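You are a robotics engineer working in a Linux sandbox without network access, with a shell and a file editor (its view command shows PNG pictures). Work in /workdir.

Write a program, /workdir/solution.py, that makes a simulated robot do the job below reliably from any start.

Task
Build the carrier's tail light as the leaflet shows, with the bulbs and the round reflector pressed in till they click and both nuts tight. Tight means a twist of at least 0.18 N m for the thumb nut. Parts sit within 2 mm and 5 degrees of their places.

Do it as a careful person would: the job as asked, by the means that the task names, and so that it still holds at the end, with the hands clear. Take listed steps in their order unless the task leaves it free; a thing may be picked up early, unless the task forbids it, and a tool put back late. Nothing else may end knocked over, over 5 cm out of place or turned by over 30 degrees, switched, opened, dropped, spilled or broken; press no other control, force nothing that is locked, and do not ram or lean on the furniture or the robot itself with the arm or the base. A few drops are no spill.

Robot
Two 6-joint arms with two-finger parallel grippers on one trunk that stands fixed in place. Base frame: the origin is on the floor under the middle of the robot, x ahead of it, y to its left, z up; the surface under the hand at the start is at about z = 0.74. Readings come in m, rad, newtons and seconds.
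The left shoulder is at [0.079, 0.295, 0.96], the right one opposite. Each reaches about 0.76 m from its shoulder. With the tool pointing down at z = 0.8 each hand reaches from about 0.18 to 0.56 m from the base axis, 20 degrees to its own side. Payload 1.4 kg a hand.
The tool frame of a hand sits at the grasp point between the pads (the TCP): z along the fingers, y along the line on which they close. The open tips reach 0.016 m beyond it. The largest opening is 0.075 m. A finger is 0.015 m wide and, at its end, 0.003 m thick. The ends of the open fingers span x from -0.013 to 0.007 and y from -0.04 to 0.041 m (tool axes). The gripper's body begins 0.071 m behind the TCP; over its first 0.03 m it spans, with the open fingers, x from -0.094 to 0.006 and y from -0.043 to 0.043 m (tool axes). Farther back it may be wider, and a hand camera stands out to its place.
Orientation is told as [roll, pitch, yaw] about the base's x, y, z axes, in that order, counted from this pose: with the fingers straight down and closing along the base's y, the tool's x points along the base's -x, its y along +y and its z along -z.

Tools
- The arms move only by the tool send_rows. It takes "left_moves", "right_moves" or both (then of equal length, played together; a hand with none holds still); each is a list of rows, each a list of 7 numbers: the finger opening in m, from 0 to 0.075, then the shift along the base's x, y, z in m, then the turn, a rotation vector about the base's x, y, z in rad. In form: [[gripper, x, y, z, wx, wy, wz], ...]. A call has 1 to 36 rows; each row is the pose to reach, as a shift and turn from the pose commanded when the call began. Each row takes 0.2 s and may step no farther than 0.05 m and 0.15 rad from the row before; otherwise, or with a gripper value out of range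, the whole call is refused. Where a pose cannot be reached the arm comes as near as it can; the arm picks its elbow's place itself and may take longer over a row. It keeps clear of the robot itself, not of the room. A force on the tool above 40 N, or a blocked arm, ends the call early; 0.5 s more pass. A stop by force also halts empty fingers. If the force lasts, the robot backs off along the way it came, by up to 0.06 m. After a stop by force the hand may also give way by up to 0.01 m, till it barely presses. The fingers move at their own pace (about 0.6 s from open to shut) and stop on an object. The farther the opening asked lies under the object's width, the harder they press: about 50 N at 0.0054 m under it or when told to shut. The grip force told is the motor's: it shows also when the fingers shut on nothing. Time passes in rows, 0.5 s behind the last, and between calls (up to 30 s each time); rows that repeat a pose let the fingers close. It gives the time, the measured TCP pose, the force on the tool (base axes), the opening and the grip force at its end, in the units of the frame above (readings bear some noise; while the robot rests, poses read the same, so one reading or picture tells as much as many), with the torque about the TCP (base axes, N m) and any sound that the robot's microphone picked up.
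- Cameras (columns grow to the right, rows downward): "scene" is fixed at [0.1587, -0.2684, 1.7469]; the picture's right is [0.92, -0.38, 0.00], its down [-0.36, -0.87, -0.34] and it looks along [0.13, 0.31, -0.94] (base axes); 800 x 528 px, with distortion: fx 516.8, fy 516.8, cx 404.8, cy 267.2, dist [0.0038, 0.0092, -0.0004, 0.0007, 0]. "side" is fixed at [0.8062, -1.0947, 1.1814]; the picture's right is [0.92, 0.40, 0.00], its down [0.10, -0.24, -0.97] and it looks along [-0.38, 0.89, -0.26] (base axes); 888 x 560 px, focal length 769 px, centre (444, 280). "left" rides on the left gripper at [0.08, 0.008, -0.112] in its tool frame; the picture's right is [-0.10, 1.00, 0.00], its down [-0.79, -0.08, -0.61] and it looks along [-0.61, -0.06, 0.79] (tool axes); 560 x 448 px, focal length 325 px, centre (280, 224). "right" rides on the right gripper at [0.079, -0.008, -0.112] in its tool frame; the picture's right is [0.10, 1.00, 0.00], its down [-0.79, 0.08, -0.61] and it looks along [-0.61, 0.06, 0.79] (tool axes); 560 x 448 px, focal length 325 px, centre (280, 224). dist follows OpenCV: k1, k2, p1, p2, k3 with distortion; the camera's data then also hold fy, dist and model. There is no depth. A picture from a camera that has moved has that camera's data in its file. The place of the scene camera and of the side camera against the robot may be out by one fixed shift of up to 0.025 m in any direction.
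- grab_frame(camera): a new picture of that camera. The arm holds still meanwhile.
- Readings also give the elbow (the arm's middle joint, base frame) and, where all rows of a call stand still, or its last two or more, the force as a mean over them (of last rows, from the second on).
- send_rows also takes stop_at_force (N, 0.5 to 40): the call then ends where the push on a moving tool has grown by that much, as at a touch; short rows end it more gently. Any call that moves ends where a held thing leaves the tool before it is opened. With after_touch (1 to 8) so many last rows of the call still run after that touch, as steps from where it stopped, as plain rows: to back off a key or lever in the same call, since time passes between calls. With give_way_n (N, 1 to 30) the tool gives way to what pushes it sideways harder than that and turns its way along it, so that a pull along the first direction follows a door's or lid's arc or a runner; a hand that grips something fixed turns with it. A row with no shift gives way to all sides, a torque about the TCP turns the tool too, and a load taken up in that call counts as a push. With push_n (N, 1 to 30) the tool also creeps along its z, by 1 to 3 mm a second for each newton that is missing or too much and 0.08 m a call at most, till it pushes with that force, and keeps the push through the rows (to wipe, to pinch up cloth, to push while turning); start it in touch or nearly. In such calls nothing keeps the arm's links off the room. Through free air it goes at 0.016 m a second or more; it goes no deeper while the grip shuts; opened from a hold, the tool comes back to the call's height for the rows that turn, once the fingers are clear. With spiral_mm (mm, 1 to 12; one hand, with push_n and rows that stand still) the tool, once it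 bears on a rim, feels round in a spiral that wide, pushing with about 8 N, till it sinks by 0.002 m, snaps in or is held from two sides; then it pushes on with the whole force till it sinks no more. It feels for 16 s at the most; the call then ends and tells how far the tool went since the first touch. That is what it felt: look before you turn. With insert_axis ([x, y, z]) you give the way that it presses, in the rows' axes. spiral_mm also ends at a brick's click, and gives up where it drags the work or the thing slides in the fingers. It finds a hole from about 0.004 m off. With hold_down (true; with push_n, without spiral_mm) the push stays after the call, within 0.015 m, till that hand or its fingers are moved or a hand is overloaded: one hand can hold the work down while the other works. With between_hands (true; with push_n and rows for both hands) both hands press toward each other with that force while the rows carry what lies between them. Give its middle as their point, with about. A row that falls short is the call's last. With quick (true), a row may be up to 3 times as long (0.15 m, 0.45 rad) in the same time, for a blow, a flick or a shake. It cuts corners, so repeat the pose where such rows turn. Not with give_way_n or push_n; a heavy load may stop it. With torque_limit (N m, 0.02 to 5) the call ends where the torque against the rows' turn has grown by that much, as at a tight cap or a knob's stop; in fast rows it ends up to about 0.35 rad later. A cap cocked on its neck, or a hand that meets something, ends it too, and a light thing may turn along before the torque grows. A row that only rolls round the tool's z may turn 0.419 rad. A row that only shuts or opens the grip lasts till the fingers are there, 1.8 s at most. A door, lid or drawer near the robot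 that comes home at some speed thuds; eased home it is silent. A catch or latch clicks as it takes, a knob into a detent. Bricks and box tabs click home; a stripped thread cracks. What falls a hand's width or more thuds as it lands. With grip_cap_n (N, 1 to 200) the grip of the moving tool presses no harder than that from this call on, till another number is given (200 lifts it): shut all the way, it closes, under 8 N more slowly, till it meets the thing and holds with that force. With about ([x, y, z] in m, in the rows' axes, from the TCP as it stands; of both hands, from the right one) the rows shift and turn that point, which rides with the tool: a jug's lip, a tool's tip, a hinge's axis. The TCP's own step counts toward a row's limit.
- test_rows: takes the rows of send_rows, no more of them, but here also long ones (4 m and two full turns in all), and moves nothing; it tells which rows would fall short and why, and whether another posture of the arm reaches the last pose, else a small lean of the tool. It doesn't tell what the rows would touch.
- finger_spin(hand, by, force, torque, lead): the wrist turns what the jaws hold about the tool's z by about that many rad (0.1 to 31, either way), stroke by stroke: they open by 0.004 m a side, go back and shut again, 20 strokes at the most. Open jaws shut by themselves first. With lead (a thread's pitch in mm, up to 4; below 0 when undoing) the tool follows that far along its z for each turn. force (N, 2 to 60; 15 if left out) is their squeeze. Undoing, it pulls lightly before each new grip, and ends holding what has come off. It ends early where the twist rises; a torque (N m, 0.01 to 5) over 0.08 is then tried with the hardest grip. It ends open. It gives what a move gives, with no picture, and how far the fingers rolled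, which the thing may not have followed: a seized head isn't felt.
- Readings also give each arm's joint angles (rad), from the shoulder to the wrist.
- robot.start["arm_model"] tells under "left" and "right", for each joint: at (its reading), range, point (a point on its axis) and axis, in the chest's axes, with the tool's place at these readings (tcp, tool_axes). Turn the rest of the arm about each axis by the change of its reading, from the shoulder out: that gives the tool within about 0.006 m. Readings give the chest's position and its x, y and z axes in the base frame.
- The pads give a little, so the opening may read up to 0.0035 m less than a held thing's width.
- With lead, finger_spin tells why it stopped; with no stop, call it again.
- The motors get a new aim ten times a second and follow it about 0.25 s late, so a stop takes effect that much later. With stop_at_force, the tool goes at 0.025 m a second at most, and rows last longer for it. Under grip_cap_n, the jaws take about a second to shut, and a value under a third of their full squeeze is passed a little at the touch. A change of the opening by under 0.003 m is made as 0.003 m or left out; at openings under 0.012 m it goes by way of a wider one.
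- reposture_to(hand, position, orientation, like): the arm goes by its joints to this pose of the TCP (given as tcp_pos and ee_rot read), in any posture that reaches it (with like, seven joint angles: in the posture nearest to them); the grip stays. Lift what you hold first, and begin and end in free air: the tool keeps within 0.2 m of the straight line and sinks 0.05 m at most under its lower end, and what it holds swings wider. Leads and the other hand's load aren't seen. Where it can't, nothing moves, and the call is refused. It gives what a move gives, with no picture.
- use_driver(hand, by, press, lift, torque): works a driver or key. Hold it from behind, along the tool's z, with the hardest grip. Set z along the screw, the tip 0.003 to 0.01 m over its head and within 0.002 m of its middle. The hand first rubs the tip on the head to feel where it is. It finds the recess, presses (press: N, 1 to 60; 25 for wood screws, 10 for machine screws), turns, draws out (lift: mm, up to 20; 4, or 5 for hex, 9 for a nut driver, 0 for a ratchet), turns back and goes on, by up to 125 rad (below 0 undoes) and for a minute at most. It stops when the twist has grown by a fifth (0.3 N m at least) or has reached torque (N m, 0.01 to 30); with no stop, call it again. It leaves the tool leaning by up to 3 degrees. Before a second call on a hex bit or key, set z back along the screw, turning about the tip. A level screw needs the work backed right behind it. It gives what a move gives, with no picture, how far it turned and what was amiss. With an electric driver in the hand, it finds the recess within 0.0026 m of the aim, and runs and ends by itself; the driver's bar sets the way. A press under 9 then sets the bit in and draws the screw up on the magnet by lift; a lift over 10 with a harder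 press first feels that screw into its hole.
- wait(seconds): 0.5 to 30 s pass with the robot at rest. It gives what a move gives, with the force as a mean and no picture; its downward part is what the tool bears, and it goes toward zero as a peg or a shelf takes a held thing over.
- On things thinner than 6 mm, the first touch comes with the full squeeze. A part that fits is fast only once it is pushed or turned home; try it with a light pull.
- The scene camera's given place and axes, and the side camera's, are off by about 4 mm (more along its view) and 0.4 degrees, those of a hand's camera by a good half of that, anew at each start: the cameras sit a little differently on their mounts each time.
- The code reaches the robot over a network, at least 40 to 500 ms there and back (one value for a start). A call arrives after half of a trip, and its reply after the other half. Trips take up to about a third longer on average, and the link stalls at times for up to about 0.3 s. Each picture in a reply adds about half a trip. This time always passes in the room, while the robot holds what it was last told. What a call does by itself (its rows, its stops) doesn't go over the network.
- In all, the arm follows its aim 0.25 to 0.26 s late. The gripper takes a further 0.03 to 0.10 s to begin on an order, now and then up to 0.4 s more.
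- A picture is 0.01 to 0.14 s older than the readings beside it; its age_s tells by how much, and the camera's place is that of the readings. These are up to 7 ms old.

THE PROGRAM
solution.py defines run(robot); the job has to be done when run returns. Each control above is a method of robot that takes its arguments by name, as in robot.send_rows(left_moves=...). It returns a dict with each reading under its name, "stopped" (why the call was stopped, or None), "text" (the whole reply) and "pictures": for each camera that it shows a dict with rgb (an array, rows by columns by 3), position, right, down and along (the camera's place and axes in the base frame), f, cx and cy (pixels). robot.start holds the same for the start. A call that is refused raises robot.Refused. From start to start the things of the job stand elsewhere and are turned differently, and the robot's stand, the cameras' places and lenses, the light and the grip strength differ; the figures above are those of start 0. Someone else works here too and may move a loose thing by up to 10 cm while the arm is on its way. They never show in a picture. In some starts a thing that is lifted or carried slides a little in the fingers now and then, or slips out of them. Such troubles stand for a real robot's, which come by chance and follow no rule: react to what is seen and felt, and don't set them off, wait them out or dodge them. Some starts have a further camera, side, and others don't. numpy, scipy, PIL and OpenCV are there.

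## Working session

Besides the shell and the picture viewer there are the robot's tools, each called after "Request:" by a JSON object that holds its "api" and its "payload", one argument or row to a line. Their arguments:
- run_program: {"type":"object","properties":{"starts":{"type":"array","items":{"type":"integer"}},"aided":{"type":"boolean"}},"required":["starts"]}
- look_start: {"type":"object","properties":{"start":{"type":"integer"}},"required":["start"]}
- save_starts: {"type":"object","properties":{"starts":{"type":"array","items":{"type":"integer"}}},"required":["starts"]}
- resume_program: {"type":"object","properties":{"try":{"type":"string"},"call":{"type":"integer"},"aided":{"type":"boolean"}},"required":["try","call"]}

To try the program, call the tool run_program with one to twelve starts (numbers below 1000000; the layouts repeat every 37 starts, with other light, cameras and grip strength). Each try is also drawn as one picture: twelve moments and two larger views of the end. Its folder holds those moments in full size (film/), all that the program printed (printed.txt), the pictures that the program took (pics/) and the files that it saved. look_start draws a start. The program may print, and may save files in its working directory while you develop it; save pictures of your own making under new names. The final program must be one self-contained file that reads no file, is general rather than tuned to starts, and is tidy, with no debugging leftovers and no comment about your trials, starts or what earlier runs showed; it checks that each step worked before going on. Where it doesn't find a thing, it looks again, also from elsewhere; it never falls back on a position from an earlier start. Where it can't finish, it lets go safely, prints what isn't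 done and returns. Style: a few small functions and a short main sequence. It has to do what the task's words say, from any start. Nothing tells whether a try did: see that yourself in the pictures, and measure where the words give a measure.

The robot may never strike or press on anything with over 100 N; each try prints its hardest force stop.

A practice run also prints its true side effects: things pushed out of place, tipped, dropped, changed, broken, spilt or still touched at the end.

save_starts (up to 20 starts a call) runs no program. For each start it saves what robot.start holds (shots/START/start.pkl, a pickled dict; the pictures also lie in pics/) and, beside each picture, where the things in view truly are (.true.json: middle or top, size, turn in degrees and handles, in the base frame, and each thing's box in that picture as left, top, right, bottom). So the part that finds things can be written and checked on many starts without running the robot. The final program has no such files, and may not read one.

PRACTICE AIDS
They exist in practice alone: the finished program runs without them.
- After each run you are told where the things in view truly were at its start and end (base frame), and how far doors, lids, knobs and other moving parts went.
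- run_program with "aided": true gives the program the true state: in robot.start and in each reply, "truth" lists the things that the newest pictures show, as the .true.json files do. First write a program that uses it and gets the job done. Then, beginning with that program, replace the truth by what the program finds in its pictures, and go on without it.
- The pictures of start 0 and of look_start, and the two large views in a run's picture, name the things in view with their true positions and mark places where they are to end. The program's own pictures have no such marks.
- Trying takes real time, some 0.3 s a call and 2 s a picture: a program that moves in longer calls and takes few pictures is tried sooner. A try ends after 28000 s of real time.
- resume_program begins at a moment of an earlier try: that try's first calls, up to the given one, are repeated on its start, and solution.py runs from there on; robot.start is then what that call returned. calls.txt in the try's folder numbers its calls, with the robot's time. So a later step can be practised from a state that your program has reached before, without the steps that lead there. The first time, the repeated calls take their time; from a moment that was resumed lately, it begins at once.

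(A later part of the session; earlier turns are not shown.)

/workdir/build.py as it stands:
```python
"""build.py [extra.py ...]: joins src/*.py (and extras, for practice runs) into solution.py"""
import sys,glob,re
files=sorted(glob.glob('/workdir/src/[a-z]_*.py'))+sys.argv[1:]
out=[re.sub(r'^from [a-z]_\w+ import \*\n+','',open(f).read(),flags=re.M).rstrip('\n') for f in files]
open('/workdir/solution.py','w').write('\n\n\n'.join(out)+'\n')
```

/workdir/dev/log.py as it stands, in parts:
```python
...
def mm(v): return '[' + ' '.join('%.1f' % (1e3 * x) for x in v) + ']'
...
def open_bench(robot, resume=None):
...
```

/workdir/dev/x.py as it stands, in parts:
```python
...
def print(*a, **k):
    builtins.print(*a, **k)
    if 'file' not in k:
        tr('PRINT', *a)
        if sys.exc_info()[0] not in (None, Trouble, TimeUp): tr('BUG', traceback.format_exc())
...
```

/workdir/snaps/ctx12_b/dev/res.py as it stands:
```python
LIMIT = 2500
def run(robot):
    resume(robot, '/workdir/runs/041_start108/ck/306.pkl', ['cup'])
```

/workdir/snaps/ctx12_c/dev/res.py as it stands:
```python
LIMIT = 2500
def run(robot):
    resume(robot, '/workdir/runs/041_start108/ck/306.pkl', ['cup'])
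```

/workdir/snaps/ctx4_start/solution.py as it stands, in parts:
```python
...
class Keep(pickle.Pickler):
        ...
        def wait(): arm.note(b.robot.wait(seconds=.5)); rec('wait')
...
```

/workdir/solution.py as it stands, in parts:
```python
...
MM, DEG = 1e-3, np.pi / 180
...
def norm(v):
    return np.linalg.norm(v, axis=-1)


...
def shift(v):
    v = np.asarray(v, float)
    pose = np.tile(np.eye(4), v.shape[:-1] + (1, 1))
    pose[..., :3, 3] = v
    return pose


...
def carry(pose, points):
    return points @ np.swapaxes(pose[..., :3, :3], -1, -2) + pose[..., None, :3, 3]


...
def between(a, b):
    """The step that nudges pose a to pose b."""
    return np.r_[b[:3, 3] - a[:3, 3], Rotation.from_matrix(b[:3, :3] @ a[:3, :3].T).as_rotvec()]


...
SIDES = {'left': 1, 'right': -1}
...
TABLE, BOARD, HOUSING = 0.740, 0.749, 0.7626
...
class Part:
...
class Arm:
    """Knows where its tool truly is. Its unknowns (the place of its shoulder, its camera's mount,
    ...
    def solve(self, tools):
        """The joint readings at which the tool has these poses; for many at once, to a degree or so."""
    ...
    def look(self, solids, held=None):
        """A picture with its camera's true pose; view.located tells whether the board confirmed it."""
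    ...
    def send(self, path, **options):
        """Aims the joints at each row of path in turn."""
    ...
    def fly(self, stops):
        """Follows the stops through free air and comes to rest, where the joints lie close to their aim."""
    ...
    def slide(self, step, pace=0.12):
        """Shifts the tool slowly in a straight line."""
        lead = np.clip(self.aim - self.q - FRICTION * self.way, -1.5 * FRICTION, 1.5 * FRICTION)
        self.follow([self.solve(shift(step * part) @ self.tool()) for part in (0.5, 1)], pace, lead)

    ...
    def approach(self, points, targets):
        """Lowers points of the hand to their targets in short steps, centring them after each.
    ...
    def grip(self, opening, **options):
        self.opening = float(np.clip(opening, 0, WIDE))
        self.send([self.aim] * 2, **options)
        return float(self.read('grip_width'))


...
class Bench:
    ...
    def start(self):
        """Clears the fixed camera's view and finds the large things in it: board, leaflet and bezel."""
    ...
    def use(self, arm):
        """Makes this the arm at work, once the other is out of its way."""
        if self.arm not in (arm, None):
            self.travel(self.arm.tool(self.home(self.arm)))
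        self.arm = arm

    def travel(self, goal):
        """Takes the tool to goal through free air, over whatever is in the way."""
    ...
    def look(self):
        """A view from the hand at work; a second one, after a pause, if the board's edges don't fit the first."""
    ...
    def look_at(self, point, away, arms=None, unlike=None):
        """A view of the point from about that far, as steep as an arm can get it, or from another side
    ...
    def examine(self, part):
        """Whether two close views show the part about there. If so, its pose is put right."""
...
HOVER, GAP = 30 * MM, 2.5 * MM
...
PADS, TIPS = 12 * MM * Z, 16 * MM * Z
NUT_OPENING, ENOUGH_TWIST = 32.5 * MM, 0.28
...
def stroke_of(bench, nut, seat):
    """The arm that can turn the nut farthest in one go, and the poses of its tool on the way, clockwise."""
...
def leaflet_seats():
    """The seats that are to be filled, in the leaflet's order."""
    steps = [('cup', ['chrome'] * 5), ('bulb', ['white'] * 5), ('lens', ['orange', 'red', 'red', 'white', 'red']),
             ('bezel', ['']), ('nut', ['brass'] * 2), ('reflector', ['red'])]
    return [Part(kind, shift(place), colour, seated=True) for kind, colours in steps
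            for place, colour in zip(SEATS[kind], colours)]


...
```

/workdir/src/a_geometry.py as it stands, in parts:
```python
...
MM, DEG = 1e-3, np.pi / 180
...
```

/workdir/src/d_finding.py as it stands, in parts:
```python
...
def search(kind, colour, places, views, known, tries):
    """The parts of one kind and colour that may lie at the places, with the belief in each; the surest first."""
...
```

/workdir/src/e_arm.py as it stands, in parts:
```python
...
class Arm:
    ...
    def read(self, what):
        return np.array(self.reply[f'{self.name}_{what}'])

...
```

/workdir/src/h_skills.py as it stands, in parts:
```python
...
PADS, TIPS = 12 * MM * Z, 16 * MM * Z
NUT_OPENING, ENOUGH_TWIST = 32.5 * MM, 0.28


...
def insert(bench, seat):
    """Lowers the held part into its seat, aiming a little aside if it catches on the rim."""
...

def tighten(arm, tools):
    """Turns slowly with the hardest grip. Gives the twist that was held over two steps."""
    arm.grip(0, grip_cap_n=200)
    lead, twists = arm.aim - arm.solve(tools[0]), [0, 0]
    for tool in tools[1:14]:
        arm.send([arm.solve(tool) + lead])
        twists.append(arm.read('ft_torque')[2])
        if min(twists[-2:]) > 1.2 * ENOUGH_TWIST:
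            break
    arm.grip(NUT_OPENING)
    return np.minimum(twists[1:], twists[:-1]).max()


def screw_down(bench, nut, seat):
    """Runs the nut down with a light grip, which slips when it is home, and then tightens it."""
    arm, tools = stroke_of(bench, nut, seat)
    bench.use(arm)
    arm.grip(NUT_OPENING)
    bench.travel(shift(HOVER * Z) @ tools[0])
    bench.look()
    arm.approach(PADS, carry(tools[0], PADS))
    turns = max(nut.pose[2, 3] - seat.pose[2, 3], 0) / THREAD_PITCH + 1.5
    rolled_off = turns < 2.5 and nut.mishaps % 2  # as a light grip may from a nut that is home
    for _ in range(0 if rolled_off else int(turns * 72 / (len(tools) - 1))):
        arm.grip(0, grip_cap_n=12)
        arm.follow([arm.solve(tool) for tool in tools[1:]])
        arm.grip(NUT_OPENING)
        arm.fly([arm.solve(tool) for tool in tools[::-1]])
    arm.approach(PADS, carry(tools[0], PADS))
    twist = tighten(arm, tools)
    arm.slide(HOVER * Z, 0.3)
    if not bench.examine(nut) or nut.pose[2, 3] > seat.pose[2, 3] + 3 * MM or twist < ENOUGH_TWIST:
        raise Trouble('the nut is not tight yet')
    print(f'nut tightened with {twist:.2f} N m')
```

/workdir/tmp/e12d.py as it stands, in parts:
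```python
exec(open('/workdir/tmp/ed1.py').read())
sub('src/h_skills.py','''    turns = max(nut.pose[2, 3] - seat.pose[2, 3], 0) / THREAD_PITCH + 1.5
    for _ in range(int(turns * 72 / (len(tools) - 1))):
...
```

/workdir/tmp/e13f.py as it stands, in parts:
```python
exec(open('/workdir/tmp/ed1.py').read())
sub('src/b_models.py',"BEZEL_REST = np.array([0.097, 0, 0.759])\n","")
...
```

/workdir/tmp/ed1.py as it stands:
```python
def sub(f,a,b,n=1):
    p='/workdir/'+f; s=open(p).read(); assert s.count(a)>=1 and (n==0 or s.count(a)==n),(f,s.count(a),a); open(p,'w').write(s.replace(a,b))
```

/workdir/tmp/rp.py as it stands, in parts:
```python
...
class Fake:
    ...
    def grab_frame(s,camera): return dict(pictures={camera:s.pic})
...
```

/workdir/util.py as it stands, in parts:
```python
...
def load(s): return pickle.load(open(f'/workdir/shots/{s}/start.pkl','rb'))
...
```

View /workdir/tmp/ends.png

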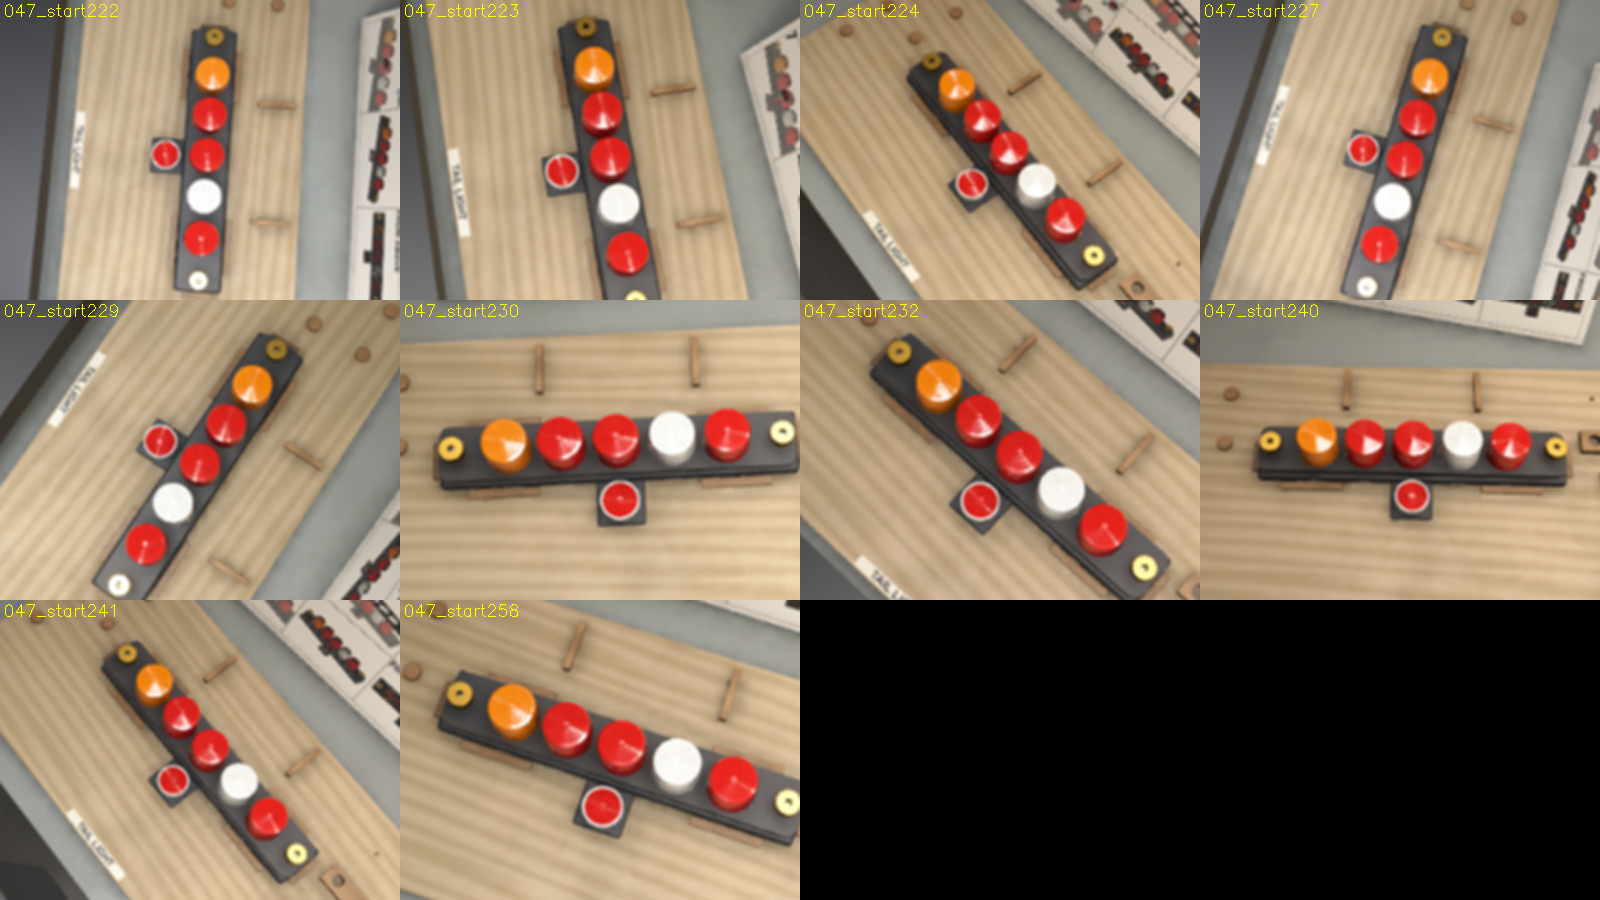

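```bash
cd /workdir; cat > tmp/e13h.py <<'E'
import glob,re,os,numpy as np
rows=[]
for d in sorted(glob.glob('runs/0[34][1235679]_*')):
    if not os.path.exists(d+'/trace.txt') or int(d[5:8]) not in (36,39,41,43,45): continue
    L=open(d+'/trace.txt').read().split('\n')
    for i,l in enumerate(L):
        if 'TWIST' in l:
            j=i
            while "'grip_cap_n': 200" not in L[j]: j-=1
            T=[float(re.search(r' T(-?[\d.]+)',x)[1]) for x in L[j:i] if ' T' in x and 'tcp' in x]
            k=j; light=[]
            while k>0 and 'CHECKPOINT' not in L[k]:
                k-=1
                if "'grip_cap_n': 12" in L[k] and 'tcp' in L[k+1]: light.append(float(re.search(r' T(-?[\d.]+)',L[k+1])[1]))
            rows.append((float(l.split()[-1]),d[5:],T,light[::-1]))
rows.sort()
print(len(rows))
for r in rows[:12]+rows[40:44]+rows[-2:]: print(r[0],r[1],'hard',*['%d'%(100*t) for t in r[2]],'| light',*['%d'%(100*t) for t in r[3]])
free=np.array([t for r in rows for t in r[3][:len(r[3])//2]]); print('free-running strokes: n',len(free),'mean %.3f sd %.3f max %.2f'%(free.mean(),free.std(),free.max()),np.percentile(free,[50,90,99]))
print('steps',np.bincount([len(r[2])-2 for r in rows]))
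E
./py tmp/e13h.py; tail -130 runs/047_start229/calls.txt | awk '{printf "%s:%s%s ", $1, $2, substr($4,1,1)}'; echo; cat runs/047_start229/printed.txt
```

```text
93
0.2 036_start26 hard 4 8 16 6 20 20 25 6 | light 8 7 7 7 4 4 9 8 10 9 13 5 6 12 11 9 10 6 10 7 11 5 9 8 10 13 1 9 7 5 7 11 5 9 6 6 9 6 9 13 11 10 9 5 13 6 9 6 10 7 4 3 2 8 8 4 6 13 5 7 7 5 10 -1 11 5 4 8 11 8 7 11 10 9 10 9 20 20 9 12 13 10 11 10 11 5 7 3 11
0.27 045_start154 hard -3 17 10 28 23 22 34 27 34 6 | light 13 10 8 10 13 11 13 7 15 12 9 10 9 14 9 12 -7 10 11 9 6 7 14 16 9 8 11 9 6 11 9 12 9 11 6 11 11 10 6 5 12 15 5 6 8 9 5 12 11 9 13 9 10 11 10 7 14 17 19 13 5 11 4 12 7
0.31 036_start9 hard -2 7 18 16 18 17 24 22 27 36 23 31 33 28 10 | light 9 14 1 11 9 9 11 11 7 8 8 11 12 4 7 10 15 16 15 14
0.32 039_start75 hard -3 25 10 16 19 21 16 5 28 32 33 24 31 32 10 | light 10 9 8 3 7 10 10 8 6 6 11 7 5 12 7 14 8 6 20 8
0.34 036_start33 hard -1 22 34 40 8 | light 7 10 11 10 12 10 7 11 13 9 10 10 8 5 9 8 8 9 11 17 21
0.34 039_start74 hard 1 19 34 34 3 | light 1 18 11 6 -2 10 6 10
0.34 039_start81 hard -3 23 25 18 19 39 34 7 | light 4 11 10 1 14 5 7 4 5 10 8 6 10 10 8 9 6 13 -4 6
0.34 039_start84 hard -3 19 35 34 7 | light 12 8 8 9 2 7 10 11 11 5 7 4 2 3 10 11 -1 11 9 13 16
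0.34 039_start84 hard 6 35 28 30 34 44 7 | light 12 1 5 10 2 9 8 8 9 8 6 2 8 7 10 8 6 5 6 14 11 14 16
0.34 041_start104 hard 3 22 34 36 3 | light 9 9 10 11 7 12 7 11 7 3 7 7 10 3 10 11 11 8 16 9 19
0.34 041_start51 hard -8 12 22 25 28 31 34 34 7 | light 6 8 10 11 9 9 9 9 -3 11 11 10 11 11 2 7 6 7 9 11 31 2 14 16
0.34 041_start64 hard -5 32 26 30 44 25 25 34 43 8 | light 2 10 10 12 11 10 -1 11 11 11 12 7 7 8 6 7 10 15 14 13
0.37 043_start145 hard 3 19 26 27 38 37 8 | light
0.37 045_start174 hard -1 22 21 37 51 6 | light
0.37 045_start181 hard 4 28 24 28 27 33 47 37 12 | light
0.38 036_start26 hard -8 -10 15 38 46 3 | light 9 12 13 9 1 10 7 5 6 8 -2 6 11 11 7 7 8 16 10
0.51 041_start51 hard 4 23 22 56 51 5 | light 2 9 8 9 4 6 8 2 9 8 7 6 13 8 12 11 8 9 5
0.51 043_start134 hard -2 39 21 30 25 39 31 51 52 9 | light 11 10 9 8 11 10 9 14 7 14 10 7 14 9 9 7 16 17 15
free-running strokes: n 919 mean 0.085 sd 0.033 max 0.26 [0.09 0.12 0.15]
steps [ 0  0  5 14 25 12  7 10  8  2  3  1  2  4]
1542:2196.3s 1543:2200.4s 1544:2201.9s 1545:2206.0s 1546:2207.2s 1547:2211.3s 1548:2213.0s 1549:2217.1s 1550:2218.2s 1551:2222.3s 1552:2223.8s 1553:2227.9s 1554:2229.2s 1555:2233.3s 1556:2234.8s 1557:2239.1s 1558:2240.2s 1559:2244.3s 1560:2245.8s 1561:2249.9s 1562:2251.2s 1563:2255.3s 1564:2257.1s 1565:2261.2s 1566:2262.4s 1567:2266.6s 1568:2268.1s 1569:2272.2s 1570:2273.4s 1571:2277.6s 1572:2278.4s 1573:2279.3s 1574:2280.2s 1575:2281.1s 1576:2281.9s 1577:2282.8s 1578:2284.1s 1579:2284.9s 1580:2285.8s 1581:2286.7s 1582:2287.8s 1583:2288.8s 1584:2289.6s 1585:2290.5s 1586:2291.4s 1587:2292.3s 1588:2293.1s 1589:2294.0s 1590:2295.0s 1591:2295.9s 1592:2297.1s 1593:2298.4s 1594:2300.4s 1595:2301.9s 1596:2302.1g 1597:2304.6s 1598:2304.7g 1599:2307.6s 1600:2311.8s 1601:2313.2s 1602:2313.4g 1603:2316.3s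 1604:2316.5g 1605:2318.8s 1606:2323.8s 1607:2323.9g 1608:2324.9s 1609:2325.8s 1610:2326.7s 1611:2327.9s 1612:2329.2s 1613:2330.1s 1614:2331.0s 1615:2331.9s 1616:2333.2s 1617:2334.1s 1618:2335.0s 1619:2335.9s 1620:2336.8s 1621:2337.7s 1622:2338.6s 1623:2340.3s 1624:2341.8s 1625:2341.9g 1626:2347.8s 1627:2348.0g 1628:2349.2s 1629:2350.1s 1630:2350.9s 1631:2351.8s 1632:2352.7s 1633:2353.6s 1634:2354.4s 1635:2355.3s 1636:2356.2s 1637:2356.4g 1638:2357.4s 1639:2358.2s 1640:2359.1s 1641:2360.0s 1642:2360.9s 1643:2361.8s 1644:2362.8s 1645:2363.7s 1646:2364.8s 1647:2365.9s 1648:2366.8s 1649:2368.0s 1650:2369.3s 1651:2371.2s 1652:2372.5s 1653:2372.7g 1654:2375.9s 1655:2376.1g 1656:2380.0s 1657:2381.5s 1658:2385.4s 1659:2385.6g 1660:2386.6s 1661:2387.4s 1662:2388.5s 1663:2389.4s 1664:2390.3s 1665:2391.3s 1666:2392.6s 1667:2394.0s 1668:2395.3s 1669:2397.2s 1670:2398.5s 1671:2402.2s 
trying again: the bezel sits wrong in the hand
nut tightened with 0.36 N m
nut tightened with 0.29 N m
the tail light is built
```

```bash
cd /workdir; cat > tmp/e13i.py <<'E'
import glob,re,os,numpy as np
rows=[]
for d in sorted(glob.glob('runs/0[34][1235679]_*')):
    if not os.path.exists(d+'/trace.txt') or int(d[5:8]) not in (36,39,41,43,45): continue
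    L=open(d+'/trace.txt').read().split('\n')
    for i,l in enumerate(L):
        if 'TWIST' in l:
            j=i
            while "'grip_cap_n': 200" not in L[j]: j-=1
            S=[x for x in L[j:i] if ' T' in x and 'tcp' in x]
            T=[float(re.search(r' T(-?[\d.]+)',x)[1]) for x in S]; G=[float(re.search(r' w[\d.]+/(\d+)',x)[1]) for x in S]; W=[float(re.search(r' w([\d.]+)/',x)[1]) for x in S]
            F=[np.hypot(*np.array(re.search(r' F\[([^]]*)\]',x)[1].split(),float)[:2]) for x in S]
            rows.append((G[1],d[5:],S[0].split()[0],float(l.split()[-1]),max(T),len(T)-2,W[:-1],F[:-1],T[:-1]))
rows.sort()
for r in rows[:5]+rows[-5:]: print(*r[:6])
A=np.array([[r[0],r[3],r[4],r[5]] for r in rows]); print(np.corrcoef(A.T).round(2)[0], 'peak pct',np.percentile(A[:,2],[0,5,25,50,75,95,100]))
for r in rows:
    if r[3]<.33: print(*r[:6],'\n  w',*r[6],'\n  F',*np.round(r[7]).astype(int),'\n  T',*r[8])
E
./py tmp/e13i.py; cat dev/res.py; grep -c crack runs/0[34]*/trace.txt | grep -v ':0'
```

```text
50.0 039_start74 #1511 0.34 0.34 3
50.0 039_start74 #1740 0.47 0.58 13
51.0 036_start9 #1474 0.38 0.44 4
51.0 036_start9 #1695 0.31 0.36 13
51.0 039_start75 #1565 0.41 0.46 4
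59.0 045_start154 #1972 0.36 0.45 4
60.0 041_start103 #1492 0.38 0.39 2
60.0 041_start103 #1769 0.39 0.42 6
60.0 041_start104 #1366 0.34 0.36 3
60.0 041_start104 #1591 0.42 0.6 8
[ 1.   -0.05  0.04 -0.12] peak pct [0.25  0.34  0.4   0.44  0.49  0.574 0.61 ]
51.0 036_start9 #1695 0.31 0.36 13 
  w 24.6 24.3 24.0 24.0 24.0 24.0 24.0 24.0 24.0 24.0 24.0 24.0 24.0 24.0 
  F 1 1 0 0 1 2 3 6 2 0 2 3 2 4 
  T -0.02 0.07 0.18 0.16 0.18 0.17 0.24 0.22 0.27 0.36 0.23 0.31 0.33 0.29
51.0 039_start75 #1766 0.32 0.33 13 
  w 24.8 24.8 24.8 24.8 24.8 24.8 24.8 24.1 23.8 23.8 23.8 23.8 23.8 23.8 
  F 1 7 7 2 2 2 5 5 3 3 6 3 5 1 
  T -0.03 0.25 0.1 0.16 0.19 0.21 0.16 0.05 0.29 0.32 0.33 0.24 0.31 0.32
54.0 036_start26 #2201 0.2 0.25 6 
  w 24.5 24.0 23.8 23.8 23.8 23.8 23.8 
  F 2 7 7 14 5 10 1 
  T 0.04 0.08 0.16 0.06 0.2 0.2 0.25
59.0 045_start154 #1932 0.27 0.34 8 
  w 24.6 24.4 24.0 23.8 23.8 23.8 23.8 23.8 23.8 
  F 3 8 7 8 5 6 9 4 5 
  T -0.03 0.17 0.1 0.28 0.23 0.22 0.34 0.27 0.34
LIMIT = 1500
def run(robot):
    resume(robot, '/workdir/runs/043_start129/ck/711.pkl', ['bulb'])
```

```bash
cd /workdir; grep -h 'examined nut' runs/045_*/trace.txt | grep -vc '\[\]$'; grep -h 'examined nut' runs/045_*/trace.txt | grep -c '\[\]$'; grep -h 'examined nut' runs/045_*/trace.txt | grep -v '\[\]$' | tail -3; sed -n 1,48p dev/log.py | cut -c1-250; cat >> tmp/e13i.py <<'E'
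print()
for r in rows[3::9]: print(*r[:6],'| w',*r[6],'| T',*r[8])
E
./py tmp/e13i.py | tail -10
```

```text
0
85
import os, pickle, re, time, traceback, sys
np.set_printoptions(precision=1, suppress=True, linewidth=200)
os.makedirs('views', exist_ok=True); os.makedirs('ck', exist_ok=True)
TRACE = open('trace.txt', 'w', buffering=1)
CALLS = [0]; TRUTH = [None]; ORIGIN = [None]; LAGS = open('lags.txt', 'w', buffering=1)
def tr(*a): print(*a, file=TRACE)
def mm(v): return '[' + ' '.join('%.1f' % (1e3 * x) for x in v) + ']'
def ps(p): return '%s%s ax(%.1f %.1f)' % (p.kind, mm(p.pose[:3, 3]), *np.arcsin(p.axis[:2]) / DEG)
class Counted:
    def __init__(s, robot): s.r, s.start, s.Refused, s.bench = robot, robot.start, robot.Refused, None
    def __getattr__(s, name):
        def call(**kw):
            reply = getattr(s.r, name)(**kw); CALLS[0] += 1
            if reply.get('truth'): TRUTH[0] = reply['truth']
            if name != 'grab_frame' and 'clock' in reply:
                h = kw.get('hand') or ('left' if 'left_moves' in kw else 'right' if 'right_moves' in kw else s.bench.arm.name if s.bench and s.bench.arm else 'right')
                rows = kw.get(h + '_moves', [])
                opts = {k: (v if isinstance(v, (str, bool)) else np.round(v, 2).tolist()) for k, v in kw.items() if not k.endswith('_moves')}
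                extra = [l for l in reply['text'].split('\n') if not re.match(r'(clock|left_|right_|chest|truth|\w+ joints allow)', l)]
                tr(' #%d %.0fs %s %s n%d %s %s tcp%s F%s T%.2f w%.1f/%.0f' % (CALLS[0], reply['clock'], name[:6], h[0], len(rows), mm(rows[-1][1:4]) if rows else '', opts or '', mm(reply[h + '_tcp_pos']), np.array(reply[h + '_contact_force']), reply[
            return reply
        return call
_look = Arm.look
def look_logged(self, solids, held=None):
    prior = self.tool() @ self.camera()
    v = _look(self, solids, held)
    v.number = CALLS[0]
    pickle.dump(dict(png=cv2.imencode('.jpg', v.rgb, [1, 97])[1], open=cv2.imencode('.png', v.open)[1], f=v.f, centre=v.centre, pose=v.pose, tool=v.tool, located=v.located, arm=self.name, q=self.q, errors=self.errors, width=float(self.read('grip_widt
        parts=[(p.kind, p.pose, p.colour, p.seated) for p in self.robot.bench.parts]), open('views/%d.pkl' % v.number, 'wb'))
    tr(' #%d look %s' % (v.number, self.name[0]), 'ok' if v.located else 'UNLOCATED', 'tool', mm(v.tool[:3, 3]), 'corr', mm((v.tool - prior @ inverse(self.camera()))[:3, 3]), 'n', len(getattr(v, 'found', ())), '%.2f' % (np.sum(getattr(v, 'found', 0))
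    return v
Arm.look = look_logged
class Keep(pickle.Pickler):
    def persistent_id(s, o): return 'robot' if isinstance(o, Counted) else None
def checkpoint(bench, label='', **extra):
    Keep(open('ck/%d.pkl' % CALLS[0], 'wb')).dump((CALLS[0], plain(bench), dict(extra, origin=ORIGIN[0]))); tr('CHECKPOINT', CALLS[0], label, 'cpu %.0f' % time.process_time())
def plain(b):
    P = lambda p: p and (p.kind, p.pose, p.colour, p.seated, p.mishaps)
    arms = [{k: v for k, v in vars(a).items() if k != 'robot'} for a in b.arms]
    for a in arms: a['reply'] = {k: v for k, v in a['reply'].items() if k != 'pictures'}
    return dict(arms=arms, arm=b.arm and b.arms.index(b.arm), held=P(b.held), parts=[P(p) for p in b.parts], room=b.room, grasp=b.grasp and (b.grasp.width, b.grasp.tool))
def open_bench(robot, resume=None):
    robot = Counted(robot)
    if not resume:
        ORIGIN[0] = next((np.array(t['centre']) * [1, 1, 0] - [.097, 0, 0] for t in robot.start.get('truth', []) if t['name'] == 'lens bezel'), np.zeros(3))
        robot.bench = Bench(robot); return robot.bench
    CALLS[0], d, extra = pickle.load(open(resume, 'rb'))
    b = robot.bench = Bench.__new__(Bench); b.robot = robot; b.arms = []
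51.0 036_start9 #1695 0.31 0.36 13 | w 24.6 24.3 24.0 24.0 24.0 24.0 24.0 24.0 24.0 24.0 24.0 24.0 24.0 24.0 | T -0.02 0.07 0.18 0.16 0.18 0.17 0.24 0.22 0.27 0.36 0.23 0.31 0.33 0.29
53.0 039_start82 #1514 0.36 0.52 3 | w 24.1 24.1 24.1 24.1 | T -0.09 0.27 0.36 0.52
54.0 036_start26 #2325 0.37 0.49 4 | w 24.5 24.5 24.5 24.5 24.5 | T 0.04 0.26 0.3 0.37 0.49
55.0 041_start52 #1368 0.36 0.4 4 | w 24.3 23.9 23.9 23.9 23.9 | T 0.0 0.22 0.27 0.36 0.4
56.0 043_start145 #1713 0.37 0.41 7 | w 24.8 24.8 24.8 24.8 24.8 24.8 24.8 24.8 | T -0.03 0.32 0.3 0.22 0.25 0.26 0.41 0.37
57.0 041_start57 #1773 0.37 0.4 5 | w 23.9 23.9 23.9 23.9 23.9 23.9 | T -0.05 0.18 0.08 0.27 0.37 0.4
57.0 045_start181 #1627 0.37 0.47 7 | w 24.9 24.9 24.9 24.9 24.9 24.9 24.9 24.9 | T 0.04 0.29 0.24 0.28 0.27 0.33 0.47 0.37
58.0 036_start6 #2082 0.39 0.46 3 | w 24.8 24.8 24.8 24.8 | T -0.01 0.19 0.39 0.46
58.0 045_start161 #1462 0.36 0.37 4 | w 24.1 24.1 23.9 24.1 24.1 | T -0.01 0.23 0.25 0.36 0.37
59.0 036_start6 #1648 0.4 0.46 3 | w 24.2 24.2 24.2 24.2 | T -0.03 0.22 0.46 0.4
```

```bash
cd /workdir; cp solution.py tmp/final_ctx13_b.py; cat > dev/twist.py <<'E'
def sweep(b, arm, tools, label):
    arm.approach(PADS, carry(tools[0], PADS))
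    arm.grip(0, grip_cap_n=200)
    lead, yaw0, out = arm.aim - arm.solve(tools[0]), arm.read('ee_rot')[2], []
    try:
        for tool in tools[1:]:
            arm.send([arm.solve(tool) + lead])
            out.append('%.0f:%.2f/%.1f' % (((yaw0 - arm.read('ee_rot')[2]) / DEG + 180) % 360 - 180, arm.read('ft_torque')[2], 1e3 * arm.read('grip_width')))
    except Trouble as t: out.append(str(t)[-60:])
    print(label, 'grip %.0f' % arm.read('gripper_force'), *out, arm.sounds)
    arm.grip(NUT_OPENING)
def go(arm, tools, k):
    now = int(np.argmin([norm(between(arm.tool(), t)[3:]) for t in tools]))
    arm.fly([arm.solve(tools[j]) for j in (range(now, k + 1) if k >= now else range(now, k - 1, -1))])
def run(robot):
    robot.start = dict(robot.wait(seconds=0.5))
    robot.start['pictures'] = {c: robot.grab_frame(camera=c)['pictures'][c] for c in SIDES}
    b = open_bench(robot); b.start(); b.parts = leaflet_seats()
    for arm in b.arms:
        for x, y in ((-0.06, 0.1), (-0.18, 0.1), (-0.06, 0.25), (0.06, 0.2), (0, 0.15)):
            b.look_at(np.array([x, y * arm.side, BOARD]), 0.3, [arm])
    for nut in [p for p in b.parts if p.kind == 'nut']:
        seat = replace(nut); ok = b.examine(nut); print('nut', mm(nut.pose[:3, 3]), ok)
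        arm, tools = stroke_of(b, nut, seat); n = min(len(tools), 19); print(arm.name, 'stroke', len(tools))
        b.use(arm); arm.grip(NUT_OPENING); b.travel(shift(HOVER * Z) @ tools[0]); b.look()
        sweep(b, arm, tools[:min(n, 13)], 'ONWARD')
        go(arm, tools, n - 1); sweep(b, arm, tools[:n][::-1], 'UNDO')
        go(arm, tools, n - 1); sweep(b, arm, tools[:n][::-1], 'UNDO')
        for _ in range(4):
            go(arm, tools, 0); sweep(b, arm, tools[:n], 'TIGHTEN')
        arm.slide(HOVER * Z, 0.3); ok = b.examine(nut); print('nut', mm(nut.pose[:3, 3]), ok)
    b.use(None)
E
./py build.py dev/log.py dev/x.py dev/twist.py
```

```text
(no output)
```

Request:
{"api": "resume_program", "payload": {
  "try": "047_start229",
  "call": 1671,
  "aided": true
}}

```text
start 229: the program ran to its end; ended at 2811 s after 381 calls; force stops 0; side effects: none; picture: runs/048_start229/film.png
truly, at the start (base frame, m): reflector cup middle [0.463, 0.322, 0.76], turned -90.0 degrees; orange lens middle [0.206, 0.229, 0.773], turned 124.0 degrees; reflector cup middle [0.609, 0.295, 0.751], turned -126.0 degrees; red lens middle [0.21, 0.114, 0.773], turned 95.0 degrees; reflector cup middle [0.347, 0.265, 0.76], turned -49.0 degrees; red lens middle [0.217, -0.267, 0.773], turned -15.0 degrees; reflector cup middle [0.282, 0.286, 0.76], turned 178.0 degrees; white lens middle [0.24, -0.061, 0.773], turned -121.0 degrees; reflector cup middle [0.208, 0.024, 0.76], turned 103.0 degrees; red lens middle [0.197, 0.325, 0.773], turned -28.0 degrees; lens bezel middle [0.47, 0.02, 0.763], turned -90.0 degrees; push-fit bulb middle [0.4, -0.206, 0.767], turned -90.0 degrees; push-fit bulb middle [0.502, -0.201, 0.758], turned -98.0 degrees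; push-fit bulb middle [0.435, -0.287, 0.758], turned 177.0 degrees; push-fit bulb middle [0.345, -0.227, 0.767], turned -90.0 degrees; push-fit bulb middle [0.286, -0.323, 0.749], turned -83.0 degrees
truly, at the end (base frame, m): reflector cup middle [0.373, 0.02, 0.78], turned -130.0 degrees; orange lens middle [0.374, 0.132, 0.787], turned 162.0 degrees; reflector cup middle [0.372, -0.036, 0.78], turned -176.0 degrees; red lens middle [0.373, 0.02, 0.787], turned 20.0 degrees; reflector cup middle [0.373, 0.076, 0.78], turned -70.0 degrees; red lens middle [0.372, -0.092, 0.787], turned 51.0 degrees; reflector cup middle [0.374, 0.132, 0.78], turned 148.0 degrees; white lens middle [0.372, -0.036, 0.787], turned -121.0 degrees; reflector cup middle [0.372, -0.092, 0.78], turned 102.0 degrees; red lens middle [0.373, 0.076, 0.787], turned -147.0 degrees; lens bezel middle [0.373, 0.02, 0.77], turned -90.0 degrees; push-fit bulb middle [0.373, -0.036, 0.787], turned -69.0 degrees; push-fit bulb middle [0.373, 0.076, 0.787], turned -86.0 degrees; push-fit bulb middle [0.373, 0.02, 0.787], turned -146.0 degrees; push-fit bulb middle [0.372, -0.092, 0.787], turned -68.0 degrees; push-fit bulb middle [0.373, 0.132, 0.787], turned -98.0 degrees
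0.40/23.9 56:0.50/23.9 61:0.50/23.9 65:0.58/24.2 71:0.56/24.6 77:0.37/24.8 83:0.31/24.8 89:0.15/24.6 []
TIGHTEN grip 35 2:0.35/24.6 8:0.41/24.8 13:0.22/24.6 19:0.08/24.4 24:0.14/23.9 28:0.26/23.7 31:0.54/24.2 36:0.55/24.6 42:0.41/24.8 48:0.21/24.8 53:0.22/24.6 60:-0.03/24.2 64:0.11/23.7 67:0.44/23.7 70:0.56/23.9 76:0.48/24.4 82:0.38/24.6 ng left the tool; the commanded pose is now the measured one []
TIGHTEN grip 52 2:0.41/24.6 6:0.41/24.6 12:0.35/24.8 18:0.18/24.8 24:0.11/24.4 29:0.15/23.9 32:0.42/23.9 35:0.60/24.2 41:0.53/24.6 46:0.46/24.8 53:0.38/24.8 58:0.17/24.6 64:0.04/24.2 68:0.25/23.7 71:0.61/23.9 76:0.56/24.4 81:0.47/24.6 87:0.42/24.8 []
nut [0.1 168.2 774.5] True
nut [-0.2 -167.9 775.1] True
right stroke 23
ONWARD grip 52 2:0.31/24.8 8:0.30/24.8 14:0.17/24.6 20:0.06/24.2 23:0.36/23.7 27:0.47/23.9 31:0.62/23.9 36:0.57/24.2 41:0.54/24.6 47:0.36/24.8 53:0.31/24.8 59:0.25/24.6 []
UNDO grip 52 -3:-0.25/24.8 -8:-0.31/24.8 -14:-0.05/24.6 -19:0.02/24.2 -23:-0.18/23.7 -26:-0.42/23.7 -31:-0.42/23.9 -37:-0.35/23.9 -42:-0.30/23.9 -47:-0.28/23.9 -52:-0.23/23.9 -58:-0.26/23.9 -63:-0.14/23.9 -68:-0.32/23.9 -73:-0.28/23.9 -78:-0.18/23.7 -83:-0.19/23.7 -88:-0.16/23.7 []
UNDO grip 52 -4:-0.05/24.6 -9:-0.20/24.6 -14:-0.15/24.6 -19:-0.23/24.6 -24:-0.11/24.6 -29:-0.18/24.6 -34:-0.11/24.6 -39:-0.09/24.6 -44:-0.12/24.6 -49:-0.09/24.6 -54:-0.03/24.6 -59:-0.14/24.6 -64:-0.11/24.6 -69:-0.12/24.6 -74:-0.14/24.6 -79:-0.10/24.6 -84:-0.03/24.6 -89:-0.07/24.6 []
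TIGHTEN grip 53 4:0.07/24.4 9:0.11/24.4 14:0.10/24.4 19:0.08/24.4 24:0.10/24.2 29:0.09/24.2 34:0.10/24.2 39:0.16/24.2 44:0.12/24.2 49:0.10/24.2 54:0.15/24.2 58:0.13/24.2 63:0.21/24.2 68:0.12/23.9 74:0.16/23.9 78:0.14/23.9 83:0.25/23.9 88:0.29/23.9 []
TIGHTEN grip 52 3:0.13/24.6 9:0.07/23.9 13:0.14/23.7 18:0.31/23.7 23:0.21/23.7 28:0.23/23.7 33:0.13/23.7 38:0.18/23.7 43:0.24/23.7 48:0.31/23.7 52:0.41/23.7 57:0.36/23.7 61:0.39/23.9 66:0.50/23.9 71:0.57/23.9 76:0.64/24.4 81:0.53/24.6 87:0.37/24.8 []
TIGHTEN grip 52 1:0.64/23.9 6:0.55/24.4 11:0.49/24.6 17:0.40/24.8 23:0.26/24.6 29:0.09/24.4 33:0.19/23.9 37:0.35/23.7 41:0.73/24.2 46:0.51/24.6 52:0.42/24.8 57:0.26/24.8 63:0.19/24.6 69:-0.02/24.2 73:0.33/23.7 76:0.64/23.9 81:0.53/24.4 87:0.47/24.6 []
TIGHTEN grip 52 3:0.45/23.7 6:0.46/23.9 10:0.55/24.4 17:0.50/24.6 22:0.38/24.8 28:0.22/24.6 34:0.01/24.2 38:0.13/23.9 41:0.39/23.7 45:0.56/24.2 51:0.49/24.6 57:0.33/24.8 63:0.32/24.8 68:0.11/24.6 74:0.09/23.9 78:0.29/23.7 81:0.49/23.9 86:0.65/24.4 []
nut [-0.4 -168.4 774.6] True
```

```bash
cd /workdir; cp tmp/final_ctx13_b.py solution.py; head -9 runs/048_start229/printed.txt | cut -c1-420; grep -c 'crack' runs/048_start229/trace.txt; ls runs/047_start229/pics | grep png | tail -14 | tr '\n' ' '
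```

```text
nut [-0.3 167.9 774.3] True
left stroke 25
ONWARD grip 52 3:0.29/23.9 8:0.32/23.9 13:0.24/23.9 17:0.43/23.9 21:0.48/23.9 26:0.60/23.9 31:0.53/24.4 36:0.44/24.6 42:0.30/24.8 47:0.26/24.8 54:0.13/24.4 59:0.11/23.9 []
UNDO grip 52 -1:-0.46/24.4 -6:-0.45/24.6 -12:-0.38/24.8 -18:-0.18/24.8 -24:-0.07/24.4 -29:-0.12/23.9 -33:-0.39/23.7 -36:-0.54/23.9 -42:-0.37/23.9 -47:-0.30/23.9 -53:-0.31/23.9 -58:-0.27/23.9 -63:-0.32/23.9 -69:-0.24/23.9 -74:-0.29/23.9 -79:-0.24/23.9 -84:-0.25/23.9 -89:-0.19/23.9 []
UNDO grip 52 -4:-0.07/24.8 -9:-0.14/24.8 -14:-0.16/24.8 -19:-0.16/24.8 -24:-0.15/24.8 -29:-0.14/24.8 -34:-0.10/24.6 -39:-0.08/24.6 -44:-0.16/24.6 -49:-0.11/24.6 -54:-0.12/24.6 -59:-0.14/24.6 -64:-0.10/24.6 -69:-0.09/24.6 -74:-0.10/24.6 -80:-0.07/24.6 -84:-0.10/24.6 -89:-0.13/24.6 []
TIGHTEN grip 52 4:0.09/24.6 9:0.10/24.6 14:0.15/24.6 19:0.15/24.6 24:0.09/24.4 29:0.11/24.4 34:0.11/24.4 39:0.12/24.4 44:0.22/24.4 49:0.12/24.4 54:0.13/24.4 59:0.21/24.4 64:0.19/24.4 69:0.12/24.4 74:0.27/24.4 78:0.22/24.4 83:0.26/24.4 88:0.20/24.4 []
TIGHTEN grip 52 5:0.02/24.2 9:0.22/23.7 13:0.19/23.7 18:0.15/23.7 23:0.25/23.7 28:0.25/23.7 33:0.21/23.7 38:0.14/23.7 42:0.30/23.7 47:0.37/23.7 52:0.40/23.9 56:0.50/23.9 61:0.50/23.9 65:0.58/24.2 71:0.56/24.6 77:0.37/24.8 83:0.31/24.8 89:0.15/24.6 []
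TIGHTEN grip 35 2:0.35/24.6 8:0.41/24.8 13:0.22/24.6 19:0.08/24.4 24:0.14/23.9 28:0.26/23.7 31:0.54/24.2 36:0.55/24.6 42:0.41/24.8 48:0.21/24.8 53:0.22/24.6 60:-0.03/24.2 64:0.11/23.7 67:0.44/23.7 70:0.56/23.9 76:0.48/24.4 82:0.38/24.6 ng left the tool; the commanded pose is now the measured one []
TIGHTEN grip 52 2:0.41/24.6 6:0.41/24.6 12:0.35/24.8 18:0.18/24.8 24:0.11/24.4 29:0.15/23.9 32:0.42/23.9 35:0.60/24.2 41:0.53/24.6 46:0.46/24.8 53:0.38/24.8 58:0.17/24.6 64:0.04/24.2 68:0.25/23.7 71:0.61/23.9 76:0.56/24.4 81:0.47/24.6 87:0.42/24.8 []
0
910_left.png 912_left.png 929_left.png 942_left.png 944_left.png 946_left.png 948_left.png 951_left.png 953_left.png 963_left.png 965_left.png 984_left.png 995_left.png 997_left.png 
```

```bash
cd /workdir; ls -l --time-style=+%T runs/048_start229/views | awk '{print $6}' | sort | sed -n '2p;$p'; grep -h '^END' runs/045_*/trace.txt | awk '{print $7}' | tr '\n' ' '; ls -ld --time-style=+%T runs/047_start*/printed.txt | awk '{print $6}' | sort | tr '\n' ' '
cat > tmp/e13j.py <<'E'
exec(open('/workdir/tmp/ed1.py').read())
sub('src/h_skills.py',"NUT_OPENING, ENOUGH_TWIST = 32.5 * MM, 0.28\n","""NUT_OPENING = 32.5 * MM
# The twist (N m) that the joints' friction alone shows, the one aimed at, and the least that passes for tight.
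IDLE_TWIST, FIRM_TWIST, ENOUGH_TWIST = 0.09, 0.31, 0.25
""")
s=open('/workdir/src/h_skills.py').read()
a,b=s.index("def tighten("),s.index("def screw_down(")
s=s[:a]+'''def tighten(arm, tools):
    """One slow stroke with the hardest grip, until the twist is firm. Gives the most that was held over two steps."""
    arm.approach(PADS, carry(tools[0], PADS))
    arm.grip(0, grip_cap_n=200)
    lead, twists = arm.aim - arm.solve(tools[0]), [0, 0]
    for tool in tools[1:]:
        arm.send([arm.solve(tool) + lead])
        twists.append(arm.read('ft_torque')[2] - IDLE_TWIST)
        if min(twists[-2:]) > FIRM_TWIST:
            break
    arm.grip(NUT_OPENING)
    return np.minimum(twists[1:], twists[:-1]).max()


'''+s[b:]
open('/workdir/src/h_skills.py','w').write(s)
sub('src/h_skills.py',"""    arm.approach(PADS, carry(tools[0], PADS))
    twist = tighten(arm, tools)
    arm.slide""","""    tools = tools[:14]
    twist = tighten(arm, tools)
    for _ in range(3):
        if twist <= FIRM_TWIST:
            arm.fly([arm.solve(tool) for tool in tools[::-1]])
            twist = max(twist, tighten(arm, tools))
    arm.slide""")
E
./py tmp/e13j.py; sed -n '/^def screw_down/,$p' src/h_skills.py
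```

```text
09:10:01
09:36:32
3478 3545 3313 5149 3781 2867 3074 2977 3211 3129 06:59:57 07:03:45 07:04:51 07:05:00 07:05:39 07:06:25 07:09:13 07:10:25 07:11:02 07:17:49 def screw_down(bench, nut, seat):
    """Runs the nut down with a light grip, which slips when it is home, and then tightens it."""
    arm, tools = stroke_of(bench, nut, seat)
    bench.use(arm)
    arm.grip(NUT_OPENING)
    bench.travel(shift(HOVER * Z) @ tools[0])
    bench.look()
    arm.approach(PADS, carry(tools[0], PADS))
    turns = max(nut.pose[2, 3] - seat.pose[2, 3], 0) / THREAD_PITCH + 1.5
    rolled_off = turns < 2.5 and nut.mishaps % 2  # as a light grip may from a nut that is home
    for _ in range(0 if rolled_off else int(turns * 72 / (len(tools) - 1))):
        arm.grip(0, grip_cap_n=12)
        arm.follow([arm.solve(tool) for tool in tools[1:]])
        arm.grip(NUT_OPENING)
        arm.fly([arm.solve(tool) for tool in tools[::-1]])
    tools = tools[:14]
    twist = tighten(arm, tools)
    for _ in range(3):
        if twist <= FIRM_TWIST:
            arm.fly([arm.solve(tool) for tool in tools[::-1]])
            twist = max(twist, tighten(arm, tools))
    arm.slide(HOVER * Z, 0.3)
    if not bench.examine(nut) or nut.pose[2, 3] > seat.pose[2, 3] + 3 * MM or twist < ENOUGH_TWIST:
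        raise Trouble('the nut is not tight yet')
    print(f'nut tightened with {twist:.2f} N m')
```

```bash
cd /workdir; cat > tmp/e13k.py <<'E'
exec(open('/workdir/tmp/ed1.py').read())
sub('src/h_skills.py',"""    tools = tools[:14]
    twist = tighten(arm, tools)
    for _ in range(3):
        if twist <= FIRM_TWIST:
            arm.fly([arm.solve(tool) for tool in tools[::-1]])
            twist = max(twist, tighten(arm, tools))
""","""    tools, twist = tools[:14], 0
    for _ in range(4):
        twist = max(twist, tighten(arm, tools))
        if twist > FIRM_TWIST:
            break
        arm.fly([arm.solve(tool) for tool in tools[::-1]])
""")
E
./py tmp/e13k.py; ./py build.py; cat > tmp/e13l.py <<'E'
# the real screw_down, on a logged bench, with the arm's calls stubbed and measured twist readings played back
import sys; sys.path.insert(0,'/workdir')
import solution as S, pickle, numpy as np
def case(readings):
    n,d,ex=pickle.load(open('runs/045_start167/ck/1347.pkl','rb')); b=S.Bench.__new__(S.Bench); b.arms=[]; calls=[]; it=iter(readings)
    for a in d['arms']:
        arm=S.Arm.__new__(S.Arm); vars(arm).update(a); b.arms.append(arm)
        for f in ('approach','grip','send','follow','fly','slide'): setattr(arm,f,lambda *a,f=f,**k: calls.append(f))
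        arm.read=lambda what: [0,0,next(it)]
    b.arm=b.held=None; b.parts=[S.Part(*p) for p in d['parts']]; b.room=d['room']; b.snags=[]
    b.travel=b.look=lambda *a: None; b.examine=lambda p: True
    seat=[s for s in S.leaflet_seats() if s.kind=='nut'][0]; nut=S.replace(seat,seated=False); b.parts.append(nut)
    try: S.screw_down(b,nut,seat)
    except S.Trouble as t: print('Trouble:',t)
    print('   steps',calls.count('send'),'strokes',calls.count('approach')-1)
case([.29,.32,.24,.43,.48,.60])
case([.07,.18,.16,.18,.17,.24,.22,.27,.36,.23,.31,.33,.29]+[.35,.41,.22,.08,.14,.26,.54,.55])
case([.36]*60); case([.29]*60)
E
./py tmp/e13l.py; ./py tmp/unused.py | tail -2; diff tmp/final_ctx13_b.py solution.py | grep -c '^[<>]'; ./snap.sh ctx13_c; md5sum solution.py
```

```text
nut tightened with 0.34 N m
   steps 5 strokes 1
nut tightened with 0.45 N m
   steps 21 strokes 2
nut tightened with 0.27 N m
   steps 52 strokes 4
Trouble: the nut is not tight yet
   steps 52 strokes 4
1839 lines; longest 127 ; over 125: 3
[(22, 'fixture'), (22, 'promise'), (23, 'take'), (25, 'screw_down'), (26, 'look_at'), (26, 'travel'), (31, 'look'), (32, 'outline')]
21
e03ea6559735a2f8c3b07720011f6b19  solution.py
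```

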